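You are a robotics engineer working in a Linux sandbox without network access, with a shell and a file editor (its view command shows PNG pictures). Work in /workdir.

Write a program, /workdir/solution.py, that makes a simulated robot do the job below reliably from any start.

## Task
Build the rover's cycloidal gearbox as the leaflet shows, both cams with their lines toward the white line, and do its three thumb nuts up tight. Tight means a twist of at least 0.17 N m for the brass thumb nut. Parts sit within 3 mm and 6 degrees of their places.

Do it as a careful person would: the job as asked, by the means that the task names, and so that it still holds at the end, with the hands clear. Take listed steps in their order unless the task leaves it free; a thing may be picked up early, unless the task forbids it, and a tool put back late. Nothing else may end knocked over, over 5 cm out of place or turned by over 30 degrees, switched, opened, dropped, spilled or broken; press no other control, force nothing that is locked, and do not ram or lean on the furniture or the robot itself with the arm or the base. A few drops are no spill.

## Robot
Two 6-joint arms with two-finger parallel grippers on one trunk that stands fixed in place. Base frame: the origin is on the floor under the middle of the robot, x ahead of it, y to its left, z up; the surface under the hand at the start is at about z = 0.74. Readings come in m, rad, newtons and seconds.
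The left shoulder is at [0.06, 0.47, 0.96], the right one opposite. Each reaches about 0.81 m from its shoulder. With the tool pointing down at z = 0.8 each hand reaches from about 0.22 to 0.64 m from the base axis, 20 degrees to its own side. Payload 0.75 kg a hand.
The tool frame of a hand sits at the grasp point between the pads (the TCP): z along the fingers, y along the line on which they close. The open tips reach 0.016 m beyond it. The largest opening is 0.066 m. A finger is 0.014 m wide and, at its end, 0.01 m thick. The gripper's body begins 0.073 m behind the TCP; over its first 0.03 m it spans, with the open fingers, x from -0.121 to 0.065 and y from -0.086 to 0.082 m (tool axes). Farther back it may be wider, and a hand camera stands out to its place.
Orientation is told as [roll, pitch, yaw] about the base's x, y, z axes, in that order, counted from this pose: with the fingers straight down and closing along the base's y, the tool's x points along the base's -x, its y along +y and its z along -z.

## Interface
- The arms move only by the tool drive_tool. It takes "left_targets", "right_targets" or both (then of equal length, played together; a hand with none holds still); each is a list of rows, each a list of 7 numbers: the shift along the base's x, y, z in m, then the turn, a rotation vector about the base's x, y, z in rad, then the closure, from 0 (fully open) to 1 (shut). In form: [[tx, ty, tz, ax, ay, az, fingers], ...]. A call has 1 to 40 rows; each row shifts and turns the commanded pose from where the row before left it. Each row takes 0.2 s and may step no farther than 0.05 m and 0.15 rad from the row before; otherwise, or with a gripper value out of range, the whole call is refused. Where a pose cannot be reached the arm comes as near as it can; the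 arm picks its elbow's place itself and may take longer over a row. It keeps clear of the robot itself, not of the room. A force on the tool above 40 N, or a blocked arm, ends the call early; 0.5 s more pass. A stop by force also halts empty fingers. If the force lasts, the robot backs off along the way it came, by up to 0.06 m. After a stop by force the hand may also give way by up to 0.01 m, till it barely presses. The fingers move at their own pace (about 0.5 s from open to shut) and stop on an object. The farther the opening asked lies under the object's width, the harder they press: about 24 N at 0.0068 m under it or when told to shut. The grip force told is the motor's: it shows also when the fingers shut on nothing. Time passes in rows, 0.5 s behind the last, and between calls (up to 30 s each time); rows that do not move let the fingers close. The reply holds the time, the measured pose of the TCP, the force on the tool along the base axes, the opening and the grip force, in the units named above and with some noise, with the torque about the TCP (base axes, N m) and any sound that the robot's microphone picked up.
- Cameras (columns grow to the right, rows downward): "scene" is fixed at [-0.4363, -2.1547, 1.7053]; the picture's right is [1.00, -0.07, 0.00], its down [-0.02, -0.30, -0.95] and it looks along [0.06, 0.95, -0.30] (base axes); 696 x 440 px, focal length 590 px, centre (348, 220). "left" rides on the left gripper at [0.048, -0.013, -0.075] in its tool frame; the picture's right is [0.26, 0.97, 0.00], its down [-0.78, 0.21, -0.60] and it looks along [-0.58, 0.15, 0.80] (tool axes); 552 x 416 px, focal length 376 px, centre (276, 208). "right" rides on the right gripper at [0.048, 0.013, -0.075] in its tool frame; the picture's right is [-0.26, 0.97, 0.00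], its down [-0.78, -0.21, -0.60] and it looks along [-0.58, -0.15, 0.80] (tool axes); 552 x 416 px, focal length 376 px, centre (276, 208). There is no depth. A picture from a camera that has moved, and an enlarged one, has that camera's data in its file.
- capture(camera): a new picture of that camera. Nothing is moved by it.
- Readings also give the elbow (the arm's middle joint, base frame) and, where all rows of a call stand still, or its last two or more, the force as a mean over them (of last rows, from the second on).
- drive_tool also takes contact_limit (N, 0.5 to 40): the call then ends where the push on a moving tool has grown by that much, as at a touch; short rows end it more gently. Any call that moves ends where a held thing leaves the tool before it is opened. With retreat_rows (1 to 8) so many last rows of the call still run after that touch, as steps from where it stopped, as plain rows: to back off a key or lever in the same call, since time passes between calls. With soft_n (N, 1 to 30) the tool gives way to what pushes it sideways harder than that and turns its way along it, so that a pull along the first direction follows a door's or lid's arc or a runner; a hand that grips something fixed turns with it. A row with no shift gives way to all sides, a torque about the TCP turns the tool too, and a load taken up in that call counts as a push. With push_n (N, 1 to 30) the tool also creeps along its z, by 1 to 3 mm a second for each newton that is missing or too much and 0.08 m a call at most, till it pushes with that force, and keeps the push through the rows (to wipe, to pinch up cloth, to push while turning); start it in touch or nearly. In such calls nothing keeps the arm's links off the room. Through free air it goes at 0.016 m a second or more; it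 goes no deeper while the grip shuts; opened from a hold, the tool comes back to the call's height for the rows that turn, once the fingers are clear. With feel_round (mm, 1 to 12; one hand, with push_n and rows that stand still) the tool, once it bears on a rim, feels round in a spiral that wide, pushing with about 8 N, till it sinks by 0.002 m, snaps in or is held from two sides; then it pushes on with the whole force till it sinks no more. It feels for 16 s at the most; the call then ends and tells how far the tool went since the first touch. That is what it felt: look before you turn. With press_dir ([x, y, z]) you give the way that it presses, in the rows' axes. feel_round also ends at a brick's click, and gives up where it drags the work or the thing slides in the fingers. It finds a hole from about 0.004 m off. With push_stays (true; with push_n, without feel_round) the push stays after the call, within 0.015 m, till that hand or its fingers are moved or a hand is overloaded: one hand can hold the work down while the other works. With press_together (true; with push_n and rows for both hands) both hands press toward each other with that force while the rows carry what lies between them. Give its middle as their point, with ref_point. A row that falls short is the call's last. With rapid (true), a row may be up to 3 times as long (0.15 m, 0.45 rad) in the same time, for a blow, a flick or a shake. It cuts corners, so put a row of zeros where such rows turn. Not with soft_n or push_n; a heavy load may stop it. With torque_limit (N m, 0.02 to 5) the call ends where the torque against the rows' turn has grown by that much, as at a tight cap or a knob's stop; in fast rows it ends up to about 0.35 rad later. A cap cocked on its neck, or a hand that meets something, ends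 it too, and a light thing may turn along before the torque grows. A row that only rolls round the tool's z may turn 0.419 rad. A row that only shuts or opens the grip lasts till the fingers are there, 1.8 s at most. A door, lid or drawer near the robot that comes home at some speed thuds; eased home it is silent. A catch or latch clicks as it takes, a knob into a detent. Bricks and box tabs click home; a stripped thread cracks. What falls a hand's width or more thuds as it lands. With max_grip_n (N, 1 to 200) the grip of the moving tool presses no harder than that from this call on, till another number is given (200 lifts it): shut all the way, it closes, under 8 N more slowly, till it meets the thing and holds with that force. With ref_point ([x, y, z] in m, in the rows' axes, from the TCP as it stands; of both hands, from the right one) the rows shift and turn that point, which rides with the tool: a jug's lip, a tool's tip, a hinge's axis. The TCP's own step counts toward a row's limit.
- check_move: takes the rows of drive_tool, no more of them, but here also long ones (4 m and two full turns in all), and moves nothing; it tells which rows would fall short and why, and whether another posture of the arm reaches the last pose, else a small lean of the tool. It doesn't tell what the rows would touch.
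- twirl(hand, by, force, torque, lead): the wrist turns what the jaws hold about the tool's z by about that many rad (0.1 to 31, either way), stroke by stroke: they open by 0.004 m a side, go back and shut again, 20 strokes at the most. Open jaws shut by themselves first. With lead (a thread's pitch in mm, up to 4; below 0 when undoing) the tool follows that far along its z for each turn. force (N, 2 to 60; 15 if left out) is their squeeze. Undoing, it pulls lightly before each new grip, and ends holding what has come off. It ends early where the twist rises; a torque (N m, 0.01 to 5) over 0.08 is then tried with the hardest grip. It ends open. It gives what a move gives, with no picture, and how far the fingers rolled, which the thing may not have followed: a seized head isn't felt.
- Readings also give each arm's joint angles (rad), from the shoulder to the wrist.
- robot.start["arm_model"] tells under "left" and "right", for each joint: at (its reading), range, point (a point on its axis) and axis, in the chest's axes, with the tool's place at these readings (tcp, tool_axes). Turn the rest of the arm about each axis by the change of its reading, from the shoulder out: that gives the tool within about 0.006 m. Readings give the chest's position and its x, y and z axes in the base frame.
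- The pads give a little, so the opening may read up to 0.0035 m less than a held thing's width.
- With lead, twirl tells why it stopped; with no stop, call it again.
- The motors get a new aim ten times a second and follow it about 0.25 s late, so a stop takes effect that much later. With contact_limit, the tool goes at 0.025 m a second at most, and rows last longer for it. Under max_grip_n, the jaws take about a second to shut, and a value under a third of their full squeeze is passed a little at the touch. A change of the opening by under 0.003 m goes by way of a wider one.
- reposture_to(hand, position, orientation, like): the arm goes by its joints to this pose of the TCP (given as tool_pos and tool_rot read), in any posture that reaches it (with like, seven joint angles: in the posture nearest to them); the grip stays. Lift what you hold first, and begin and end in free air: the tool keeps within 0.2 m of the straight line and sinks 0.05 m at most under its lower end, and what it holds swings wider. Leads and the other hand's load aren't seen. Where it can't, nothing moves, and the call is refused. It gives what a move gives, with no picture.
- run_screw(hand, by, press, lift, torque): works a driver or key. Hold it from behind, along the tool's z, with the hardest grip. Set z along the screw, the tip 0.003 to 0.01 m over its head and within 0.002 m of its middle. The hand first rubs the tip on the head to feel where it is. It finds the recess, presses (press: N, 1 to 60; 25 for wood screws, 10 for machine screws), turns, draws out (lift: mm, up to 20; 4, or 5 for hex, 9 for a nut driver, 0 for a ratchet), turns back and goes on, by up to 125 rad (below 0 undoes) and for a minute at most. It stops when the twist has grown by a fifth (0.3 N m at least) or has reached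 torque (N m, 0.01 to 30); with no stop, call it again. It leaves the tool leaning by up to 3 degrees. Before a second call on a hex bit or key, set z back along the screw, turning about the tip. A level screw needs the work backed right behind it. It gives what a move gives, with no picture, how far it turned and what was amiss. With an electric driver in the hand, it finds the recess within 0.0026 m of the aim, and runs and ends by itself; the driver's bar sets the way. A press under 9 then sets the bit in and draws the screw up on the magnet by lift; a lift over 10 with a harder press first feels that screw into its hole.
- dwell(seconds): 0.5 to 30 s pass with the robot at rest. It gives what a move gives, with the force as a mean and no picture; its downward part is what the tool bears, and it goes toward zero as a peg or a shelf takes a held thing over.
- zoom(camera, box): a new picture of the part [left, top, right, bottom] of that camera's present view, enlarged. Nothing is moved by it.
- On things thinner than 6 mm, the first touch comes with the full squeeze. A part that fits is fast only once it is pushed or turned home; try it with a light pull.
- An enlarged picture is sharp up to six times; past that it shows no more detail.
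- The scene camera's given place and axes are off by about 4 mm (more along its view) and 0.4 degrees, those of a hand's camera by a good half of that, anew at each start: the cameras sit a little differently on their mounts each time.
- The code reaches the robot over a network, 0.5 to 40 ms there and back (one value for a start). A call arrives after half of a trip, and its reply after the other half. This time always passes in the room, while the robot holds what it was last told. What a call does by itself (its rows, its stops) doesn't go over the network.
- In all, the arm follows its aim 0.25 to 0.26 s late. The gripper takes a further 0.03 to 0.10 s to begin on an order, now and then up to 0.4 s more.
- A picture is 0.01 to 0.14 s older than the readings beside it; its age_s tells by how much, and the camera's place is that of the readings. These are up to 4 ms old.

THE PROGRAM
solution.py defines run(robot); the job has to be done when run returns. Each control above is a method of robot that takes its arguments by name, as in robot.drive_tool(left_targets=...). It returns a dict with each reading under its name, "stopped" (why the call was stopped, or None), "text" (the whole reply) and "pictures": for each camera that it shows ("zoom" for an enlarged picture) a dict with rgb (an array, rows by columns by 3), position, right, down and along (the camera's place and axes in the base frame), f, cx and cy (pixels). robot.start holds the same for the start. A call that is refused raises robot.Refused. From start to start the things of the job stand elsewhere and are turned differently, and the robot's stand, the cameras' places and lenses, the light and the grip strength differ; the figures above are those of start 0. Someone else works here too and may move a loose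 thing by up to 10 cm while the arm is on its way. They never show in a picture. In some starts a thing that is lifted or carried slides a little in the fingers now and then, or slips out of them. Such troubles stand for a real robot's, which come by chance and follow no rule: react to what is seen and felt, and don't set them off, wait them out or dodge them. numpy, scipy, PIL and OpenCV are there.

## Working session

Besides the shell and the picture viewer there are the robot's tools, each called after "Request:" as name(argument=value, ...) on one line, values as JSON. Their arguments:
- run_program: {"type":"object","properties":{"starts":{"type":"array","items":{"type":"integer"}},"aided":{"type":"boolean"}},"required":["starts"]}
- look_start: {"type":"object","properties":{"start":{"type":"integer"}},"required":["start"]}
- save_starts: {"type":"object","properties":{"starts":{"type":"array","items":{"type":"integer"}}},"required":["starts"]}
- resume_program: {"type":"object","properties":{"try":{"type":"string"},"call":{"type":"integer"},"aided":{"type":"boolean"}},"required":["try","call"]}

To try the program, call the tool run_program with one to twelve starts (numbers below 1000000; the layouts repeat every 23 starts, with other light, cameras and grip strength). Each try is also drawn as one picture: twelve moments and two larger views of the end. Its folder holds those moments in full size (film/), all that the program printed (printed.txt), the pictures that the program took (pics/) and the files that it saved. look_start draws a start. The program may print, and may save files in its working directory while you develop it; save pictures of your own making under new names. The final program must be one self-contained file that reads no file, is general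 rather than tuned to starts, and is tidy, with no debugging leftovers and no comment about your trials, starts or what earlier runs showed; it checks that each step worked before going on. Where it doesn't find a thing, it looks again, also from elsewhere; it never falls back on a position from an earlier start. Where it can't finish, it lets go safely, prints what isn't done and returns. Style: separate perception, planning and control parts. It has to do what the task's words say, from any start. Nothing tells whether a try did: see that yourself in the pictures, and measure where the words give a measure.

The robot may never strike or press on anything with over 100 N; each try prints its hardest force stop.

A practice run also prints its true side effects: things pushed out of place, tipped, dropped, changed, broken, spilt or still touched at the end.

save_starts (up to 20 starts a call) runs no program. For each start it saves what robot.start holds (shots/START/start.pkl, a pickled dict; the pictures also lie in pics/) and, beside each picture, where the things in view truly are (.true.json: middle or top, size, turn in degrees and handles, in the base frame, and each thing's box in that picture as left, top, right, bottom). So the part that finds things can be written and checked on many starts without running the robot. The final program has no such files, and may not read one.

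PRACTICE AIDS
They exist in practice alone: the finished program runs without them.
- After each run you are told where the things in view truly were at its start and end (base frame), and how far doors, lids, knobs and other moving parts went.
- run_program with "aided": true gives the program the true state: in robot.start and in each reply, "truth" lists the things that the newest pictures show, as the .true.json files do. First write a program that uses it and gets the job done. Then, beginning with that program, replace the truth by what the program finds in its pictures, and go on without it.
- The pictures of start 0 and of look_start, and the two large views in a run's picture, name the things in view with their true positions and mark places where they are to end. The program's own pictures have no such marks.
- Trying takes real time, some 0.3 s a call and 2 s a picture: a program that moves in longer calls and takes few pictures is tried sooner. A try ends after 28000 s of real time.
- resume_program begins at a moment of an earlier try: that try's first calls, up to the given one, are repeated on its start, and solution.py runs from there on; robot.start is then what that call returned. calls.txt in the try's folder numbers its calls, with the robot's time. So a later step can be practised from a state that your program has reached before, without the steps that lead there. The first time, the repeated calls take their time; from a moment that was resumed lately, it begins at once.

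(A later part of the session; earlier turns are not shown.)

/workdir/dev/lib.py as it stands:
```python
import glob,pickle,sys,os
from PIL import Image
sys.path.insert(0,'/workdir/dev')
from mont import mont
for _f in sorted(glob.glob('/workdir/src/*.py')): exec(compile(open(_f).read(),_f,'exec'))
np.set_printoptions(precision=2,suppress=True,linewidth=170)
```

```bash
cd /workdir && cat src/50_arm* src/52_hand*
```

```text
# ======================================================================================
# Control: one arm
# ======================================================================================

FRICTION_BAND = np.array([5.0, 12.5, 10.0, 3.0, 3.5, 7.0]) / 1000
JOINT_STIFFNESS = np.array([43.0, 265, 227, 10, 37, 20]) * 1000
TRUSTED_ROWS = 60


def closure_for(opening):
    return float(np.clip(1 - opening / MAX_OPENING, 0, 1))


class Arm:
    """Moves one soft arm. It keeps track of the command and makes up for sag and joint friction.

    Rows only shift the command, and it creeps off; so it is set outright every so many rows and after each stop."""

    def __init__(self, robot, side):
        self.robot, self.side, start = robot, side, robot.start
        chest = pose_of(np.array(start["chest position"]) * 1000, rot(rotvec(np.array(start["chest axes"], float).T)))
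        self.linkage = Linkage(start["arm_model"][side], chest)
        self.offsets, self.closure = np.zeros(6), 0.0
        self.band, self.droop = FRICTION_BAND.copy(), np.zeros(6)
        self.read(start)
        self.command, self.trusted = self.joints.copy(), 0
        given = start["pictures"][side]
        camera = pose_of(np.array(given["position"]) * 1000, rot(rotvec(np.c_[given["right"], given["down"], given["along"]])))
        self.given_mount = self.mount = inverse(self.tool()) @ camera

    def read(self, reply):
        roll, pitch, yaw = reply[f"{self.side}_tool_rot"]
        turn = rot([0, 0, yaw]) @ rot([0, pitch, 0]) @ rot([roll, 0, 0]) @ FINGERS_DOWN
        angles = np.array(reply[f"{self.side}_joint angles"])[MOVING_JOINTS]
        joints = self.linkage.solve(pose_of(np.array(reply[f"{self.side}_tool_pos"]) * 1000, turn), angles)
        self.joints = angles if joints is None else joints
        self.opening = reply[f"{self.side}_gripper_width"] * 1000
        self.reply = reply

    def tool(self):
        """Where the tool truly is, as far as calibration tells."""
        return self.linkage.forward(self.joints + self.offsets)[0]

    def strain(self, poses, reach=MAX_STRETCH):
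        return self.linkage.strain(poses, reach, self.offsets)

    def look(self):
        """A view: a new picture and the camera's pose. It follows a move, which leaves fresh readings."""
        picture = Picture(self.robot.capture(camera=self.side)["pictures"][self.side])
        picture.mask_fingers(self.opening, self.mount, 3)
        return picture, self.tool() @ self.mount

    def receive(self, reply):
        self.read(reply)
        if reply["stopped"] or "out of reach" in reply["text"]:
            self.command, self.trusted = self.neutral(self.joints + self.offsets), 0
            raise Stopped(f"the {self.side} arm ended a move early: {reply['stopped'] or 'it fell short of a pose'}")

    def reposture(self, command):
        """Sets the command outright to these joint angles."""
        pose = self.linkage.forward(command)[0]
        turn = pose[:3, :3] @ FINGERS_DOWN
        angles = [np.arctan2(turn[2, 1], turn[2, 2]), -np.arcsin(turn[2, 0]), np.arctan2(turn[1, 0], turn[0, 0])]
        try:
            reply = self.robot.reposture_to(hand=self.side, position=(pose[:3, 3] / 1000).tolist(),
                                            orientation=[float(a) for a in angles], like=np.insert(command, 2, 0).tolist())
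        except self.robot.Refused:
            return
        self.command, self.trusted = command, TRUSTED_ROWS
        self.receive(reply)

    def play(self, commands, **options):
        """Sends joint commands, one a row where the step allows it."""
        if self.trusted <= 0:
            self.reposture(self.command)
        poses = [self.linkage.forward(joints)[0] for joints in [self.command, *commands]]
        rows = []
        for step in (difference(b, a) for a, b in zip(poses, poses[1:])):
            count = int(max(length(step[:3]) / 49, length(step[3:]) / 0.148)) + 1
            rows += [[*(step[:3] / 1000 / count).tolist(), *(step[3:] / count).tolist(), float(self.closure)]] * count
        self.trusted -= len(rows)
        for first in range(0, len(rows), 40):
            try:
                self.receive(self.robot.drive_tool(**{f"{self.side}_targets": rows[first:first + 40]}, **options))
            except self.robot.Refused as refusal:
                self.command, self.trusted = self.neutral(self.joints + self.offsets), 0
                raise Stopped(f"the {self.side} arm refused a move: {refusal}") from refusal
        self.command = np.array(commands[-1])

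    def neutral(self, joints):
        """The command under which the arm rests at these true joint angles."""
        return joints - self.offsets - self.linkage.sag(joints) - self.droop

    def bend(self, joints):
        """How far the command must lie beyond the joints for each newton that the tool presses down."""
        return -self.linkage.forward(joints)[1][2] / JOINT_STIFFNESS

    def follow(self, path, push=None, load=0.0, let_up=True):
        """Takes the true joint angles along a path. The command leads by the friction, and lets up at the end.

        With push, the tool then presses down with so many newtons; with load, it does so all the way.
        Without either, the path is in free air and teaches the friction."""
        path = np.array([self.joints + self.offsets, *path])
        ways = np.clip(np.diff(path, axis=0) / 4e-4, -1, 1)
        neutral = np.array([self.neutral(joints) + load * self.bend(joints) for joints in path])
        commands = [neutral[0] + ways[0] * self.band, *(neutral[1:] + ways * self.band)]
        if push:
            commands += [commands[-1] + push * share * self.bend(path[-1]) for share in np.linspace(0, 1, 2 + int(push / 2))[1:]]
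        self.play(commands + [commands[-1]] * 2 + [neutral[-1]] * let_up)
        if push is None and not load:
            miss = np.clip(self.joints + self.offsets - path[-1], -0.01, 0.01) * (abs(ways[-1]) == 1)
            self.droop = np.clip(self.droop + 0.17 * miss, -0.012, 0.012)
            self.band = np.clip(self.band - 0.17 * miss * ways[-1], 0.5 * FRICTION_BAND, 2 * FRICTION_BAND)

    def line(self, pose, start, speed=40.0):
        """Joint angles, one set a row, along the straight line from the start angles to a pose."""
        here, path = self.linkage.forward(start)[0], [start]
        step = difference(pose, here)
        count = int(max(length(step[:3]) / speed, length(step[3:]) / 0.13)) + 1
        for share in np.arange(1, count + 1) / count:
            path.append(self.linkage.solve(nudged(here, step * share), path[-1]))
            if path[-1] is None:
                raise Trouble(f"the {self.side} arm cannot reach along a line")
        return path[1:]

    def arc(self, pose, start):
        """Joint angles along the way that the joints take by themselves to a pose, lifted where it would dip."""
        goal = self.linkage.posture(pose, MAX_STRETCH + 8)
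        if goal is None:
            raise Trouble(f"the {self.side} arm cannot reach a pose")
        probes = [self.linkage.forward(start + (goal - start) * share)[0] for share in np.linspace(0, 1, 7)]
        strides = np.array([difference(b, a) for a, b in zip(probes, probes[1:])])
        count = int(6 * max(length(strides[:, :3]).max() / 44, length(strides[:, 3:]).max() / 0.135)) + 1
        path = []
        for share in np.arange(1, count + 1) / count:
            joints = start + (goal - start) * share
            passing = self.linkage.forward(joints)[0]
            dip = (1 - share) * probes[0][2, 3] + share * pose[2, 3] - passing[2, 3]
            lifted = self.linkage.solve(shifted(passing, UP * dip), joints) if dip > 0.1 else None
            path.append(joints if lifted is None else lifted)
        return path

    def travel(self, pose, before=(), after=()):
        """Goes straight through the poses before, swings over to the pose, and goes straight through those after."""
        path = [self.joints + self.offsets]
        for stop in before:
            path += self.line(stop, path[-1])
        path += self.arc(pose, path[-1])
        for stop in after:
            path += self.line(stop, path[-1], 25)
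        self.follow(path[1:-1] + [0.25 * path[-2] + 0.75 * path[-1], path[-1]])

    def slide(self, pose, speed=10.0, push=None):
        self.follow(self.line(pose, self.joints + self.offsets, speed), push)

    def detour(self, goals, point, still):
        """Joint angles that take a point of the tool through goals while some joints stay still, and the worst lean on the way."""
        free, path, lean = [k for k in range(6) if k not in still], [self.joints + self.offsets], 0.0
        weights = np.array([1, 1, 1, 3, 3, 30])
        for goal in goals:
            joints = path[-1].copy()
            for _ in range(4):
                tool, rates = self.linkage.forward(joints)
                miss = np.r_[apply(goal, point) - apply(tool, point), difference(goal, tool)[3:]]
                rates[:3] += np.cross(rates[3:].T, tool[:3, :3] @ point).T
                joints[free] += np.clip(np.linalg.lstsq(rates[:, free] * weights[:, None], miss * weights, rcond=None)[0], -0.2, 0.2)
            overreaches = ELBOW in free and self.linkage.stretch(tool) > max(MAX_STRETCH + 4, self.linkage.stretch(self.tool()))
            lean = np.inf if overreaches or length(miss[:3]) > 0.5 else max(lean, length(miss[3:]))
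            path.append(joints)
        return path[1:], lean

    def inch(self, goals, point, push=None):
        """Takes a point of the tool through nearby goals. The waist and the elbow, whose friction is hard to
        foresee, stay still as long as the wrist can stand in for them without leaning the tool much."""
        detours = [self.detour(goals, point, still) for still in ((WAIST, ELBOW), (ELBOW,), (WAIST,), ())]
        path, lean = min(detours, key=lambda detour: max(detour[1], 1.2 * DEG))
        if lean > 4 * DEG:
            raise Trouble(f"the {self.side} arm is at the end of its reach")
        self.follow(path, push)

    def set_opening(self, opening, squeeze=200):
        """Moves the fingers, with the arm pushing on nothing; they press with so many newtons at most."""
        self.closure = closure_for(opening)
        self.play([self.neutral(self.joints + self.offsets)] * 2, max_grip_n=squeeze)


# ======================================================================================
# Control: one hand at work
# ======================================================================================

TIGHT = 0.17            # N m
RUN_UP = 0.1


def steps(start, end, step):
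    return np.linspace(start, end, int(np.ceil(abs(end - start) / step - 1e-6)) + 1)[1:]


class Hand(Arm):
    """An arm that takes parts and sets them down. held is the pose of its part in the tool frame."""

    def __init__(self, robot, side, bench):
        super().__init__(robot, side)
        self.bench, self.part, self.held, self.grip = bench, None, None, None
        self.home = pose_of((290, np.sign(self.linkage.shoulder[1]) * 440, 1030), FINGERS_DOWN)
        self.parked = False

    def raised(self, pose):
        """The pose at the height where the hand and its part clear everything, drawn in if it is too far out."""
        lowest = pose[2, 3] - 17 if self.part is None else min(pose[2, 3] - 17, (pose @ self.held)[2, 3])
        pose = shifted(pose, UP * max(CARRY_Z - 5 - lowest, 0))
        return shifted(pose, -max(self.linkage.stretch(pose) - MAX_STRETCH, 0) * np.r_[polar(1, self.linkage.bearing(self.linkage.wrist(pose))), 0])

    def go(self, pose, opening=None):
        """Goes up, over and down to a pose; the fingers take the opening once they are up."""
        here, up, over = self.tool(), self.raised(self.tool()), self.raised(pose)
        before = [up] if up[2, 3] > here[2, 3] + 1 else []
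        self.parked = False
        if opening is not None and closure_for(opening) != self.closure:
            if before:
                self.slide(before.pop(), 30)
            self.closure = closure_for(opening)
        self.travel(over, before, [pose] if over[2, 3] > pose[2, 3] + 1 else [])

    def park(self):
        if not self.parked:
            self.go(self.home)
            self.parked = True

    def rise(self, height):
        self.slide(shifted(self.tool(), UP * height), 6)

    def withdraw(self):
        """Takes the hand straight up from whatever it is at. Empty fingers first let go of what they may pinch."""
        if self.part is None and self.closure == 1:
            self.set_opening(self.opening + 6)
        self.slide(self.raised(shifted(self.tool(), UP * 10)), 8, 0)

    def approach(self, move):
        """Goes over the part and looks at it. Tells whether it stands about where the move expects it."""
        part, goal = move.part, move.part.pose @ move.grip.pose
        above = shifted(goal, UP * (part.kind.shape.top - move.grip.tip + 13))
        back = above @ pose_of((8, 0, -14))
        choices = [(pose, opening) for pose in (back, above) for opening in (MAX_OPENING, 50, move.grip.opening) if opening >= move.grip.opening]
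        rooms = self.bench.room(np.array([pose for pose, _ in choices]), [opening for _, opening in choices], part, goal[0, 3] + 30, 6)
        pose, opening = choices[np.minimum(rooms, 1).argmax()]
        self.go(pose, opening)
        view = self.look()
        for other in self.bench.neighbours(part):
            self.locate(other, view, 12, 0.8)
        return self.locate(part, view, 14)

    def locate(self, part, view, reach, least=0.55):
        """Finds a part anew within reach of its known place; tells whether it is there."""
        if part.seat is not None:
            return self.inspect(part, view) is not None
        fit = fit_near_table(part.kind, part.pose, view, self.bench.bodies(part), reach)
        if fit.score < least or fit.count < 30:
            return False
        turn = yaw_of(fit.pose) - yaw_of(part.pose)
        pose = fit.pose @ pose_of(yaw=(wrap(turn, part.kind.period) if part.kind.period else 0) - turn)
        part.pose = pose if lean_of(pose) > 2 * DEG else pose_of(pose[:3, 3], yaw=yaw_of(pose))
        return True

    def inspect(self, part, view):
        """The step from its seat to where the part is, or None if it does not show there."""
        housing = self.sight_housing(view)
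        seat = housing @ part.seat.pose
        fit = fit_at_seat(part.kind, seat, [view], self.bench.bodies(part))
        if fit.score < 0.45 or fit.count < 30:
            return None
        misfit = difference(fit.pose, seat) * [1, 1, 1, 1, 1, part.kind.period > 0]
        part.pose = nudged(seat, misfit * [1, 1, 1, 0, 0, 1])
        return misfit

    def sight_housing(self, view):
        """The housing's pose as this view has it, which is truer for this posture than the calibrated one."""
        others = self.bench.bodies(self.part)[1:] + ([] if self.part is None else [(self.part.kind.shape, self.tool() @ self.held)])
        fit = fit_shape(HOUSING, self.bench.housing, [view], spread(1.0, 1.0, 0.2 * DEG, 0.2 * DEG), others)
        return fit.pose if fit.score > 0.5 and fit.count > 80 else self.bench.housing

    def take(self, move):
        """Grips the part that the hand has approached."""
        part, grip, pads = move.part, move.grip, UP * FINGER_END
        depth = part.kind.shape.top - grip.tip
        self.closure = closure_for(grip.opening)
        self.slide(shifted(part.pose @ grip.pose, UP * (depth + 5)))
        for _ in range(6):
            if not self.locate(part, self.look(), 3):
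                raise Trouble(f"the {part.kind.name} is not where it was seen")
            goal = part.pose @ grip.pose
            self.inch([shifted(goal, UP * height) for height in np.linspace(depth + 3, 0, 4)], pads, 0)
            for _ in range(3):
                miss = apply(self.tool(), pads) - apply(goal, pads)
                if length(miss[:2]) < 1.8 and abs(miss[2]) < 1.3 or miss[2] > min(depth - 2, 7):
                    break
                self.inch([shifted(goal, -0.6 * miss * UP)], pads, 0)
            if miss[2] < 3:
                break
            self.inch([shifted(goal, UP * (depth + 5))], pads, 0)
        else:
            raise Trouble(f"the fingers do not get down beside the {part.kind.name}")
        self.pinch(part, grip.width)
        self.part, self.grip, self.held = part, grip, inverse(self.tool()) @ part.pose
        self.held[1, 3] = inverse(grip.pose)[1, 3]
        self.check_held(self.look())

    def pinch(self, part, width):
        self.set_opening(0)
        if not width - 5 < self.opening < width + 2:
            raise Trouble(f"the grip on the {part.kind.name} is not as wide as the part")

    def holds_on(self):
        return self.part is not None and self.opening > self.grip.width - 6

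    def check_held(self, view, must_see=True):
        """Finds how the part sits in the fingers. Unless that must be seen, it is enough to feel the part there."""
        if not self.holds_on():
            raise Trouble(f"the {self.part.kind.name} has slipped out of the fingers")
        fit = fit_held(self.part.kind, self.held, (view[0], self.mount))
        if fit.score > 0.4:
            self.held = fit.pose
        elif must_see:
            raise Trouble(f"the {self.part.kind.name} does not show clearly in the fingers")

    def tip(self):
        """The height of the fingertips on the held part."""
        corners = [(x, y * (self.opening / 2 + 10), FINGER_END) for x in (-PAD_HALF, PAD_HALF) for y in (-1, 1)]
        return apply(inverse(self.held), corners)[:, 2].min()

    def let_go(self):
        """Opens the fingers a little, and draws them up clear of the part."""
        depth, self.part = self.part.kind.shape.top - min(self.tip(), self.grip.tip), None
        self.set_opening(min(self.grip.width + 2.5, MAX_OPENING))
        self.rise(depth + 16)

    def set_down(self, place):
        """Stands the held part on the table."""
        self.go(shifted(place, UP * 12) @ inverse(self.held))
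        self.check_held(self.look(), False)
        self.slide(place @ inverse(self.held), 3, 2)
        self.part.pose, self.part.seat = standing(self.tool() @ self.held), None
        self.let_go()

    def enter(self, seat, goal):
        """Brings the held part over its seat and into its mouth; goal is its seated pose in the housing's frame."""
        rim = seat.mouth - seat.pose[2, 3]
        self.go(shifted(self.bench.housing @ goal, UP * (rim + 7)) @ inverse(self.held))
        trim = np.zeros(3)
        for attempt in range(16):
            view = self.look()
            self.check_held(view)
            target = self.sight_housing(view) @ goal
            aim = shifted(target, np.r_[polar(0.25 * max(attempt - 2, 0) ** 0.7, 2.4 * attempt), 0])
            self.inch([shifted(aim, trim + UP * (rim + height)) @ inverse(self.held) for height in (3, 2, 0.5, -1, -3)], self.held[:3, 3], 3)
            miss = (self.tool() @ self.held)[:3, 3] - target[:3, 3]
            if rim - 3 < miss[2] < rim - 0.8 and length(miss[:2]) < 2:
                self.inch([shifted(self.tool(), -2 * UP)], self.held[:3, 3], 5)
                miss = (self.tool() @ self.held)[:3, 3] - target[:3, 3]
            if miss[2] < rim - 3 and length(miss[:2]) < 3:
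                return target
            trim[:2] -= 0.3 * np.clip(miss[:2] - aim[:2, 3] + target[:2, 3], -2, 2)
            self.inch([shifted(self.tool(), UP * (rim + height - miss[2])) for height in (2, 4)], self.held[:3, 3], 0)
        raise Trouble(f"the {seat.kind.name} does not go into its seat")

    def sink(self, target, leeway):
        """Lowers the entered part toward the target; it has to get within the leeway of it."""
        for push in (0, 3, 6, 10):
            short = (self.tool() @ self.held)[2, 3] - target[2, 3]
            if short < (1.5 if push < 6 else leeway):
                return
            self.slide(shifted(self.tool(), -UP * short), 2.5, push)
        if (self.tool() @ self.held)[2, 3] - target[2, 3] > leeway:
            raise Trouble(f"the {self.part.kind.name} sticks on its way down")

    def align(self, goal, tolerance):
        """Turns the held part about its axis until it points as the goal, in the housing's frame, does."""
        for _ in range(3):
            view = self.look()
            self.check_held(view)
            pose = self.tool() @ self.held
            turn = wrap(yaw_of(self.sight_housing(view) @ goal) - yaw_of(pose), self.part.kind.period)
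            if abs(turn) < tolerance:
                return
            self.inch([turned_about(self.tool(), pose[:3, 3], UP * turn)], self.held[:3, 3], 0)

    def swing(self, foot, first, angles, push=None, load=0.0):
        """Takes the tool clockwise round a nut's axis, through these angles from its first pose.

        Tells the twist in N m that the wrist's roll is left with, its own friction included."""
        path = [self.joints + self.offsets]
        for angle in angles:
            path.append(self.linkage.solve(pose_of(foot, yaw=-angle) @ first, path[-1]))
            if path[-1] is None:
                raise Trouble(f"the {self.side} arm cannot follow the nut round")
        self.follow(path[1:], push, load, let_up=False)
        return np.dot(self.reply[f"{self.side}_wrist_torque"], self.tool()[:3, 2]) / first[2, 2]

    def straddle(self, goal):
        """Puts the open pads where the goal has them."""
        pads = UP * FINGER_END
        for _ in range(3):
            if length((apply(inverse(goal) @ self.tool(), pads) - pads) * [1, 0.6, 1]) < 1.6:
                return
            self.inch([goal], pads, 0)

    def stroke(self, nut, foot, angle, piece, load):
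        """Grips the nut and turns it piece by piece, unless the pads wander on it. Tells the turn and each piece's twist."""
        self.pinch(nut, GRIPS[NUT][0].width)
        first, begin, twists = shifted(self.tool(), -foot), 0.0, []
        for end in steps(0, angle, piece):
            twists.append(self.swing(foot - UP * end / TURN, first, steps(begin, end, STROKE_STEP), 0, load))
            wander, begin = apply(inverse(pose_of(foot, yaw=-end) @ first), self.tool()[:3, 3]), end
            if length(wander * [1, 0.4, 1]) > 2.2:
                break
        self.set_opening(NUT_OPENING)
        return begin, twists

    def screw_down(self, nut, first, span):
        """Turns a nut down in long strokes, then in short pieces until it withstands a tight twist again and again."""
        foot = nut.pose[:3, 3]
        self.go(pose_of(foot + UP * 22) @ first, NUT_OPENING)
        self.slide(pose_of(foot) @ first, 6, 0)
        angle, frictions, twists, spent = 0.0, [], [], max(nut.turned + TURN, (nut.seat.thread + 4) * TURN)
        height = foot[2] - apply(self.bench.housing, nut.seat.pose[:3, 3])[2]
        while np.sum(np.array(twists[-8:]) > TIGHT) < 4 and nut.turned < spent:
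            frictions.append(self.swing(foot, first, [*steps(angle, 0, STROKE_STEP), *steps(0, RUN_UP, RUN_UP / 2)]))
            misfit = self.inspect(nut, self.look())
            if misfit is None:
                raise Trouble("a nut does not show on its stud")
            height = (height + np.clip(misfit[2], 0, nut.seat.thread)) / 2
            foot = nut.pose[:3, 3] - misfit[:3] + UP * height
            self.straddle(pose_of(foot, yaw=-RUN_UP) @ first)
            free = min(misfit[2], nut.seat.thread - nut.turned / TURN) > 2 + span / TURN
            turn, felt = self.stroke(nut, foot, span - RUN_UP, TURN if free else 0.5, 4.0 * (height > 5.5))
            angle, nut.turned = RUN_UP + turn, nut.turned + turn
            twists += [twist - np.median(frictions) for twist in felt]
        self.rise(22)
        if height > 2.5:
            raise Trouble("a nut does not go all the way down")
```

```bash
cd /workdir && cat src/60_job*; cat dev/harness.py dev/mk.py dev/build.py dev/ed.py
```

```text
# ======================================================================================
# Control: the job
# ======================================================================================

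CALIBRATION_LOOKS = ((300, 0, 0.25, 0.9), (300, 0, 0.25, -0.9), (240, 0, 0.3, 0), (400, 0.3, 0.45, 0),
                     (230, 0.5, 0.4, 1.6), (230, -0.5, 0.4, -1.6), (220, 0, 0.65, 2.6), (220, 0, 0.65, -2.6), (200, 0, 0.2, 0))
YAW_TOLERANCE = {GOLD_CAM: 4 * DEG, RED_CAM: 4 * DEG, ORANGE_DISC: 1.8 * DEG, BLUE_DISC: 1.8 * DEG}


class Job:
    """Only one hand is out at a time; the other is parked. lost_at is where a missing part was last known."""

    def __init__(self, robot):
        self.bench = Bench()
        self.hands = [Hand(robot, side, self.bench) for side in ("left", "right")]
        self.calibration, self.planner = Calibration(self.hands), Planner(self.hands, self.bench)
        self.hand, self.lost_at = self.hands[0], self.bench.housing[:2, 3]

    def use(self, hand):
        if hand is not self.hand:
            self.hand.park()
        self.hand = hand
        return hand

    def prepare(self):
        for hand in self.hands[::-1]:
            hand.reposture(hand.linkage.posture(hand.home))
            hand.parked = True
        sightings = []
        for hand in self.hands[::-1]:
            self.find_own_fingers(self.use(hand))
            self.search_housing(hand)
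            self.calibrate(hand)
            sightings += self.survey(hand)
        self.take_stock(sightings)

    def find_own_fingers(self, hand):
        for opening in (20, MAX_OPENING):
            hand.set_opening(opening)
            fit = find_fingers(hand.look()[0], hand.opening, hand.mount)
            if fit.score > 0.7:
                self.calibration.add_fingers(hand, fit)

    def learn_from(self, hand, view, fit):
        if fit:
            self.calibration.add_housing(hand, view[1], fit)
            self.bench.housing = self.calibration.housing
        return bool(fit)

    def search_housing(self, hand):
        """Looks about in front of the robot until the hand's camera finds the housing."""
        for distance, number in itertools.product((330, 260), range(9)):
            point = self.bench.housing[:3, 3] + np.r_[polar(42 * np.sqrt(number), -2.4 * number), 0]
            hand.go(best_view(hand, self.bench, point, distance))
            view = hand.look()
            if self.learn_from(hand, view, find_housing(view)):
                return
        raise Trouble(f"the {hand.side} camera does not find the housing")

    def calibrate(self, hand):
        """Looks at the housing from all round; where that fails often, once more."""
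        pending = list(CALIBRATION_LOOKS)
        for _ in range(2):
            for look in list(pending):
                distance, heading, tilt, roll = look
                point = self.bench.housing[:3, 3]
                poses = [view_pose(hand, point, distance * farther, hand_turn(hand.linkage.bearing(point) + heading, tilt + more, roll))
                         for farther in (1, 1.2, 1.4) for more in np.arange(0, 0.5, 0.05)]
                pose = next((pose for pose in poses if pose[2, 3] > PLATE_Z + 30 and np.isfinite(hand.strain(pose))), None)
                if pose is not None:
                    hand.go(pose)
                    view = hand.look()
                    if self.learn_from(hand, view, track_housing(view, self.bench.housing, len(pending) > 6) or find_housing(view)):
                        pending.remove(look)
            if len(pending) < 3:
                return
        if len(pending) > 5:
            raise Trouble(f"the {hand.side} camera shows the housing too seldom to steer by")

    def survey(self, hand):
        """Sightings of parts on the hand's half of the table."""
        side, sightings = np.sign(hand.linkage.shoulder[1]), []
        for row, y in enumerate((60, 230, 400)):
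            for x in (-140, 0, 135)[::1 - 2 * (row % 2)]:
                point = np.r_[self.bench.housing[:2, 3] + (x, side * (y + 60 * (x == 0 and row == 0))), TABLE_Z]
                hand.go(best_view(hand, self.bench, point, 320, 1.0), MAX_OPENING)
                sightings += spot_parts(hand.look(), KINDS, self.bench.housing)
        return sightings

    def look_at(self, point, distance, shunned=()):
        """A view of a point through the hand that gets the better one."""
        hand = self.use(min(self.hands, key=lambda hand: length(hand.linkage.shoulder[:2] - point[:2]) - 40 * (hand is self.hand)))
        hand.go(best_view(hand, self.bench, point, distance, 2.0, shunned), MAX_OPENING)
        return hand.look()

    def take_stock(self, sightings):
        """Lists the parts on the table, with a closer look at each doubtful one, and looks for those that are missing."""
        checked = []
        while True:
            self.bench.parts = merge_sightings(sightings, [])
            doubtful = [part.pose[:3, 3] for part in self.bench.parts
                        if part.score < 0.8 and all(length(part.pose[:3, 3] - point) > 25 for point in checked)]
            if not doubtful:
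                break
            checked.append(doubtful[0])
            fresh = spot_parts(self.look_at(checked[-1], 220), KINDS, self.bench.housing)
            sightings = [part for part in sightings if length(part.pose[:3, 3] - checked[-1]) > 18]
            sightings += [part for part in fresh if part.score > (0.65 if length(part.pose[:3, 3] - checked[-1]) < 18 else 0.8)]
        for kind in filter(self.bench.lacks, KINDS):
            self.look_for(kind)

    def look_for(self, kind):
        """Looks round for the missing parts of a kind, first where one was last known and then all over the table."""
        centre = self.bench.housing[:2, 3]
        grid = [centre + (x, y) for x in (-140, 0, 135) for y in (-400, -260, -120, 0, 120, 260, 400) if x or y]
        taken = []
        for xy in [self.lost_at] * 2 + sorted(grid, key=lambda xy: length(xy - self.lost_at)):
            view = self.look_at(np.r_[xy, TABLE_Z], 300, taken[-1:])
            taken.append(view[1])
            self.bench.parts = merge_sightings([part for part in spot_parts(view, [kind], self.bench.housing) if part.score > 0.7], self.bench.parts)
            if not self.bench.lacks(kind):
                return

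    def lose(self, part, place):
        self.bench.parts.remove(part)
        self.lost_at = place[:2, 3]

    def fetch(self, seat):
        """Makes one move toward filling a seat."""
        if self.bench.lacks(seat.kind):
            self.look_for(seat.kind)
        if not self.bench.loose(seat.kind):
            raise Trouble(f"a {seat.kind.name} is nowhere to be seen")
        move = self.planner.next_move(seat)
        hand, part = self.use(move.arm), move.part
        if not hand.approach(move):
            self.lose(part, part.pose)
            raise Trouble(f"the {part.kind.name} is no longer where it was seen")
        if not self.planner.still_good(move):
            return
        hand.take(move)
        if move.places:
            hand.set_down(self.planner.placing(hand, move.places))
            part.staged = True
            return
        release = inverse(self.bench.housing) @ self.planner.placing(hand, self.planner.release_places(seat))
        goal = pose_of(seat.pose[:3, 3], yaw=yaw_of(release))
        self.lodge(seat, hand.enter(seat, goal), release[2, 3] - goal[2, 3])

    def lodge(self, seat, target, height):
        """Lowers the part that has entered its seat toward a height above the target, turns it right and lets it go."""
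        hand, part = self.hand, self.hand.part
        hand.sink(shifted(target, UP * height), 1.5 if part.kind.period == TURN else max(5.5 + seat.thread - height, 1.5))
        if part.kind in YAW_TOLERANCE:
            hand.align(seat.pose, YAW_TOLERANCE[part.kind] / 2)
        part.pose, part.seat = self.bench.housing @ seat.pose, seat
        hand.let_go()

    def sits_well(self, part, lenience):
        """Whether a part sits down on its seat, level and pointing the right way. In doubt it is looked at twice."""
        view = self.hand.look()
        for last in (False, True):
            misfit = self.hand.inspect(part, view)
            if misfit is not None and misfit[2] < part.seat.thread + 2 and length(misfit[3:5]) < 4 * DEG:
                if abs(misfit[5]) < lenience * YAW_TOLERANCE.get(part.kind, TURN):
                    return True
            if not last:
                view = self.look_at(apply(self.bench.housing, part.seat.pose[:3, 3]), 170, [view[1]])
        if misfit is None:
            self.lose(part, part.pose)
            raise Trouble(f"the {part.kind.name} is not to be seen on its seat")
        return False

    def reseat(self, part):
        move = self.planner.any_grip(part)
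        if not np.isfinite(move.cost):
            raise Trouble(f"the {part.kind.name} does not sit right, and there is no room to take hold of it")
        hand = self.use(move.arm)
        if not hand.approach(move):
            raise Trouble(f"the {part.kind.name} does not show on its seat")
        hand.take(move)
        hand.slide(shifted(hand.tool(), -2 * UP), 1, 4)
        self.lodge(part.seat, self.bench.housing @ part.seat.pose, 0)

    def fill(self, seat):
        """Gets a part into a seat for good. Where something goes amiss, it clears up and tries another way."""
        reseated = 0
        for _ in range(20):
            try:
                part = self.bench.part_at(seat)
                if part is None:
                    self.fetch(seat)
                elif not self.sits_well(part, 1 + 0.25 * reseated):
                    reseated += 1
                    self.reseat(part)
                elif seat.thread:
                    hand, first, span = self.planner.turning(part)
                    return self.use(hand).screw_down(part, first, span)
                else:
                    return
            except Trouble as trouble:
                print(f"Trying again: {trouble}.")
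                self.planner.failures.append(self.hand.tool())
                self.recover()
        raise Trouble(f"the {seat.kind.name} could not be fitted")

    def recover(self):
        """Brings the hand into free air, with nothing in it."""
        hand = self.hand
        for _ in range(4):
            try:
                if hand.part is not None:
                    hand.set_opening(0)
                    if not hand.holds_on():
                        self.lose(hand.part, hand.tool())
                        hand.part = None
                hand.withdraw()
                if hand.part is not None:
                    hand.set_down(self.planner.placing(hand, self.planner.refuges(hand, hand.part)))
                return
            except Trouble as trouble:
                print(f"While clearing up: {trouble}.")
        raise Trouble(f"the {hand.side} hand does not get free")

    def stand_back(self):
        """Lets go of whatever is held, on the table if that can be done, and takes the hands clear."""
        try:
            self.recover()
        except Trouble:
            self.hand.part = None
            self.hand.set_opening(MAX_OPENING)
        self.hand.park()


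def run(robot):
    job, pending = Job(robot), list(SEATS)
    try:
        job.prepare()
        while pending:
            job.fill(pending[0])
            pending.pop(0)
    except Trouble as trouble:
        print(f"Stopping: {trouble}. Not done: {', '.join(seat.kind.name for seat in pending)}.")
    try:
        job.stand_back()
    except Trouble as trouble:
        print(f"The hands are not clear: {trouble}.")
import resource,pickle,base64,traceback,time,zlib
np.set_printoptions(precision=2,suppress=True,linewidth=170)
LOG=[];CALLS=[0];LINES=[]
def note(*a):
    open('notes.txt','a').write('%d '%CALLS[0]+' '.join(('%.2f'%x if isinstance(x,float) else str(x)) for x in a)+'\n')
class Proxy:
    Refused=Exception
    def __init__(s,r): s.r=r;s.start=r.start;s.Refused=r.Refused
    def __getattr__(s,n):
        f=getattr(s.r,n)
        def g(**k):
            o=f(**k);CALLS[0]+=1
            LOG.append(('call',CALLS[0],n,k,{a:b for a,b in o.items() if a!='pictures'}));return o
        return g
def traced(cls,name,after):
    f=getattr(cls,name) if cls else globals()[name]
    def g(*a,**k):
        o=f(*a,**k);after(o,*a,**k);return o
    setattr(cls,name,g) if cls else globals().__setitem__(name,g)
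KN={k.name:k for k in KINDS}
def dump(job):
    return dict(calls=CALLS[0],start={k:(v if k!='pictures' else {c:{a:b for a,b in p.items() if a!='rgb'} for c,p in v.items()}) for k,v in job.hands[0].robot.start.items()},
        hands=[{k:v for k,v in vars(h).items() if k not in('robot','bench','linkage','part','grip','reply')} for h in job.hands],housing=job.bench.housing,
        parts=[(p.kind.name,p.seat and SEATS.index(p.seat),{k:v for k,v in vars(p).items() if k not in('kind','seat')}) for p in job.bench.parts],hand=job.hands.index(job.hand),n=getattr(job,'n',0))
def restore(robot,st):
    robot.start=st['start'];job=Job(robot);CALLS[0]=st['calls'];job.bench.housing=st['housing'];job.bench.parts=[Part(KN[n],seat=None if k is None else SEATS[k],**d) for n,k,d in st['parts']];job.hand=job.hands[st['hand']];job.n=st.get('n',sum(p.seat is not None for p in job.bench.parts))
    for h,d in zip(job.hands,st['hands']): vars(h).update(d)
    return job
def _look(o,h): LOG.append(('look',CALLS[0],h.side,o[1].copy(),h.mount.copy(),h.opening,dict(f=o[0].f,cx=o[0].centre[0]+.5,cy=o[0].centre[1]+.5),h.part and h.part.kind.name,h.held,h.bench.housing,[(p.kind.name,p.pose.copy(),p.seat is not None) for p in h.bench.parts]))
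traced(Arm,'look',_look)
def _follow(o,h,path,*a,**k): LOG.append(('follow',CALLS[0],h.side,np.array(path),h.joints+h.offsets,h.part and h.part.kind.name))
traced(Arm,'follow',_follow)
def _move(m,*a,**k): note('MOVE',m.part.kind.name,m.arm.side,'tilt %d'%round(-np.arcsin(m.grip.pose[2,0])/DEG),'cost',float(m.cost),'w',m.grip.width,'seat' if m.places is None else 'stage',m.part.pose[:2,3].round(),'t=%d'%m.arm.reply['time_s'])
traced(Planner,'next_move',_move)
traced(Job,'reseat',lambda o,j,p:note('MOVE reseat',p.kind.name))
def _held(f,kind,held,*a,**k): d=difference(f.pose,held);note(' held',f.score,f.count,d[:3],d[3:]/DEG)
traced(None,'fit_held',_held)
def _tab(f,kind,pose,view,others,reach,*a):
    d=difference(f.pose,pose);note(' locate',f.score,f.count,d[:3],'%.1f'%(d[5]/DEG),'LEAN %.0f'%(lean_of(f.pose)/DEG) if lean_of(f.pose)>2*DEG else '')
traced(None,'fit_near_table',_tab)
def _inch(o,h,goals,point,*a,**k): note(' inch',apply(h.tool(),point)-apply(goals[-1],point),difference(h.tool(),goals[-1])[3:]/DEG)
traced(Arm,'inch',_inch)
traced(Hand,'sight_housing',lambda o,h,*a:note(' housing',difference(o,h.bench.housing)[:3],difference(o,h.bench.housing)[3:]/DEG))
traced(Hand,'sink',lambda o,h,t,d:note(' sink',(h.tool()@h.held)[:3,3]-t[:3,3]))
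traced(None,'fit_at_seat',lambda f,k,s,*a:note(' INSPECT',k.name,f.score,f.count,difference(f.pose,s)[:3],difference(f.pose,s)[3:]/DEG))
traced(Job,'look_for',lambda o,j,k:note('LOOKFOR',k.name,j.lost_at,j.bench.parts[-1].kind.name,j.bench.parts[-1].pose[:2,3],j.bench.lacks(k)))
traced(Job,'look_at',lambda o,j,p,*a:note('LOOKAT',p.round()))
traced(Job,'take_stock',lambda o,j,s:note('STOCK',' '.join('%s(%d,%d)%.2f'%(p.kind.name[:3],*p.pose[:2,3],p.score) for p in j.bench.parts)))
traced(Planner,'turning',lambda o,*a:note('MOVE turning',o[0].side,'tilt %d span %d'%(round(np.arccos(-o[1][2,2])/DEG),round(o[2]/DEG))))
traced(Hand,'swing',lambda o,h,foot,first,angles,*a:note(' tw' if h.closure==1 else ' op',float(o),float(np.dot(h.reply[h.side+'_wrist_torque'],h.tool()[:3,2])),(h.tool()[:3,3]-(pose_of(foot,yaw=-angles[-1])@first)[:3,3]).round(),float(angles[-1])))
traced(Hand,'stroke',lambda o,h,n,*a:note(' stroke',float(o[0]),np.array(o[1]),float(n.turned/TURN)))
traced(Job,'learn_from',lambda o,j,h,v,f:note(' cal',h.side,f and '%.2f'%f.score))
_print=print
NP=[0]
def print(*a):
    note('PRINT',*a);NP[0]+=1
    if NP[0]<7 or a[0]=='end' or 'Traceback' in str(a[0]) or 'Not done' in str(a[0]): _print(CALLS[0],' '.join(map(str,a)).replace('Trying again: ','').replace(' ended a move early','')[:(85 if str(a[0]).startswith(('Trying','While')) else 330)])
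traced(Arm,'set_opening',lambda o,h,w,*a:note(' opening',float(w),h.opening,h.reply[h.side+'_finger_force']))
def pick_state(robot):
    S=[pickle.loads(zlib.decompress(base64.b64decode(s))) for s in STATE];st=robot.start
    def gap(s):
        h=s['hands'][s['hand']];side=h['side'];p=st['pictures'].get(side) if st.get('pictures') else None
        T=Linkage(s['start']['arm_model'][side],pose_of((0,0,960))).forward(h['joints'])[0]
        return length(np.array(p['position'])*1000-(T@h['given_mount'])[:3,3]) if p else length(np.array(st[side+'_tool_pos'])*1000-T[:3,3]) if side+'_tool_pos' in st else 1e9
    g=[gap(s) for s in S];note('RESUME',np.array(g));return S[int(np.argmin(g))]
def run(robot):
    robot=Proxy(robot);states={}
    try:
        if STATE: job=restore(robot,pick_state(robot))
        else: job=Job(robot);job.prepare();print(len(job.bench.parts),'parts',job.bench.housing[:2,3])
        states[CALLS[0]]=pickle.dumps(dump(job));note('STATE')
        for n,seat in enumerate(SEATS):
            if FIRST<=n<LAST and n>=getattr(job,'n',0):
                job.fill(seat);job.n=n+1;states[CALLS[0]]=pickle.dumps(dump(job));note('STATE',n+1)
        job.stand_back();print('end',job.hand.reply['time_s'],'cpu %d'%time.process_time(),'MB',resource.getrusage(0).ru_maxrss//1024)
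    except Trouble as t: print('Not done',t)
    except Exception: print('Traceback',traceback.format_exc()[-300:])
    pickle.dump((LOG,states),open('log.pkl','wb'))
"""mk.py FIRST LAST [run call] [extra.py]: builds a practice solution"""
import glob,sys,pickle,base64,zlib
a=sys.argv[1:];extra=''.join(open(x).read() for x in a if x.endswith('.py'));a=[x for x in a if not x.endswith('.py')]
src=''.join(open(f).read() for f in sorted(glob.glob('/workdir/src/*.py')))
st=[base64.b64encode(zlib.compress(pickle.load(open(f'/workdir/runs/{r}/log.pkl','rb'))[1][int(c)])) for r,c in zip(a[2::2],a[3::2])]
src+=f'\nFIRST,LAST={a[0]},{a[1]}\nSTATE={st!r}\n'+open('/workdir/dev/harness.py').read()+extra
open('/workdir/solution.py','w').write(src);compile(src,'solution.py','exec')
import glob,sys
src=''.join(open(f).read() for f in sorted(glob.glob('/workdir/src/*.py')))
for extra in sys.argv[1:]: src+='\n'+open(extra).read()
open('/workdir/solution.py','w').write(src.rstrip()+'\n')
compile(src,'solution.py','exec');print(len(src.splitlines()),'lines')
def sub(f,a,b):
    f='/workdir/'+f;s=open(f).read();assert s.count(a)==1,(f,a,s.count(a));open(f,'w').write(s.replace(a,b))
def cut(f,a,b,new):
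    f='/workdir/'+f;s=open(f).read();assert s.count(a)==1,(f,a,s.count(a));i=s.index(a);j=s.index(b,i) if b else len(s);open(f,'w').write(s[:i]+new+s[j:])
```

```bash
cd /workdir; ls runs | tail -30; cat dev/lk.py dev/t22.py dev/t25.py dev/t26.py; df -h /workdir | tail -1
```

```text
033_start4
033_start5
033_start6
033_start7
033_start8
033_start9
034_start0
035_start2
036_start9
037_start2
038_start0
038_start1
038_start10
038_start11
038_start3
038_start4
038_start5
038_start7
038_start8
038_start9
039_start0
039_start2
039_start24
039_start27
039_start28
039_start3
039_start33
039_start6
039_start7
039_start9
from lib import *
KN={k.name:k for k in KINDS}
def looks(run):
    d=f'/workdir/runs/{run}';L,_=pickle.load(open(d+'/log.pkl','rb'));E=[e for e in L if e[0]=='look']
    files=[f for f in sorted(glob.glob(d+'/pics/*.png'),key=lambda f:int(f.split('/')[-1].split('_')[0])) if not f.split('/')[-1].startswith('000')][-len(E):]
    return {e[1]:(e,f) for e,f in zip(E,files)}
def view_of(ef):
    e,f=ef;p=Picture({**e[6],'rgb':np.array(Image.open(f).convert('RGB'))});p.mask_fingers(e[5],e[4],3);return p,e[3]
def draw(view,items,zoom=1):
    p,c=view;im=cv2.resize((255*(p.rgb/255)**0.65).astype(np.uint8),None,fx=zoom,fy=zoom,interpolation=cv2.INTER_CUBIC)
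    for shape,pose in items:
        for u in Trace(shape,pose,p,c).at(pose)[0]: cv2.circle(im,tuple(int(round(x)) for x in (u+.5)*zoom-.5),0,(255,0,255),-1)
    return im
from lk import *
import sys
def job_at(run,call):
    L,st=pickle.load(open(f'/workdir/runs/{run}/log.pkl','rb'));S=pickle.loads(st[min(st)])
    class R: start=S['start']
    job=Job(R());e=[e for e in L if e[0]=='look' and e[1]<=call][-1]
    for h,d in zip(job.hands,S['hands']): vars(h).update(d)
    job.bench.housing=e[9];job.bench.parts=[Part(KN[n],p,seat=(min([s for s in SEATS if s.kind.name==n],key=lambda s:length(apply(e[9],s.pose[:3,3])-p[:3,3])) if sd else None)) for n,p,sd in e[10]]
    h=job.hands[e[2]=='right'];h.read([x for x in L if x[0]=='call' and x[1]<=call and 'time_s' in x[4]][-1][4]);job.hand=h
    if e[7]:
        h.held=e[8];T=(e[3]@inverse(e[4]))@e[8];h.part=min([p for p in job.bench.parts if p.kind.name==e[7]],key=lambda p:length(p.pose[:3,3]-T[:3,3]));h.grip=min(GRIPS[h.part.kind],key=lambda g:abs(g.width-h.opening-1)+g.cost*0.01)
    return job,h
from lk import *
LAY=pickle.load(open('lays.pkl','rb'))
def job_of(S):
    class R: start=S['start']
    job=Job(R())
    for h,d in zip(job.hands,S['hands']): vars(h).update(d)
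    job.bench.housing=S['housing'];job.bench.parts=[Part(KN[n],**d) for n,k,d in S['parts']]
    return job
if __name__=='__main__':
    rel=[(KN[n],d['pose'][:2,3]-S['housing'][:2,3],yaw_of(d['pose'])) for S in LAY.values() for n,k,d in S['parts']]
    rel=[r for r in rel if r[1][0]>50 and abs(r[1][1])<200];print(len(rel))
    for s in map(int,sys.argv[1:]):
        job=job_of(LAY[s]);H=job.bench.housing;out=[]
        for kind,xy,yaw in rel:
            p=Part(kind,pose_of((*(H[:2,3]+xy),740),yaw=yaw));c=[]
            if p.pose[0,3]>675: continue
            for stack in(1,0):
                n=max(k for k,x in enumerate(SEATS) if x.kind is kind)*stack
                job.bench.parts=[p]+[Part(x.kind,H@x.pose,seat=x) for x in SEATS[:n]]
                c.append(min(job.planner.costs(a,p,p.pose).min() for a in job.hands))
                if c[-1]>10:
                    try: c[-1]=job.planner.any_grip(p).cost
                    except Trouble: c[-1]=np.inf
                if c[-1]<10: break
            if c[0]>10: out.append('%s(%d,%d) %.0f/%.0f'%(kind.name[:3],*xy,*c))
        print(s,H[:2,3].round(),'; '.join(out),flush=True)
from t22 import *
def stand(fx,fy,ft,my,mz,mr,x0,x1):
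    s=Shape(130,1.0);s.solid(s.r<0.3,-0.1,0.1)
    for z in(-56,-56+ft): s.polygon(bar(-fx,fx,fy),z,step=1.5)
    return s
def motor(mr,x0,x1):
    s=Shape(20,0.5);s.solid(s.r<mr-0.5,x0,x1-0.5);s.barrel(mr,x0,x1);s.circle(mr,x1);return s
run='039_start28';K=looks(run);ims=[];H=K[max(K)][0][9]
cs=[c for c in K if c<100]
M=H@pose_of((0,30,-33),rot([0,np.pi/2,0]))
sel=[]
for c in cs:
    e=K[c][0];v=view_of(K[c]);cam=apply(inverse(H),v[1][:3,3]);u=v[0].project(apply(inverse(v[1])@H,[90,30,-33]))
    if v[0].shows(u,40): sel.append((c,cam.round()))
print(sel)
for c,_ in sel[:: max(1,len(sel)//6)][:6]:
    v=view_of(K[c]);f=track_housing(v,H,True)
    if f: ims.append(draw(v,[(stand(85,80,4,0,0,0,0,0),f.pose),(motor(19,30,110),f.pose@inverse(H)@M)]))
mont(ims,'/workdir/pics/a.png',3,label=False)
/dev/vda        252G  2.2G   79G   3% /
```

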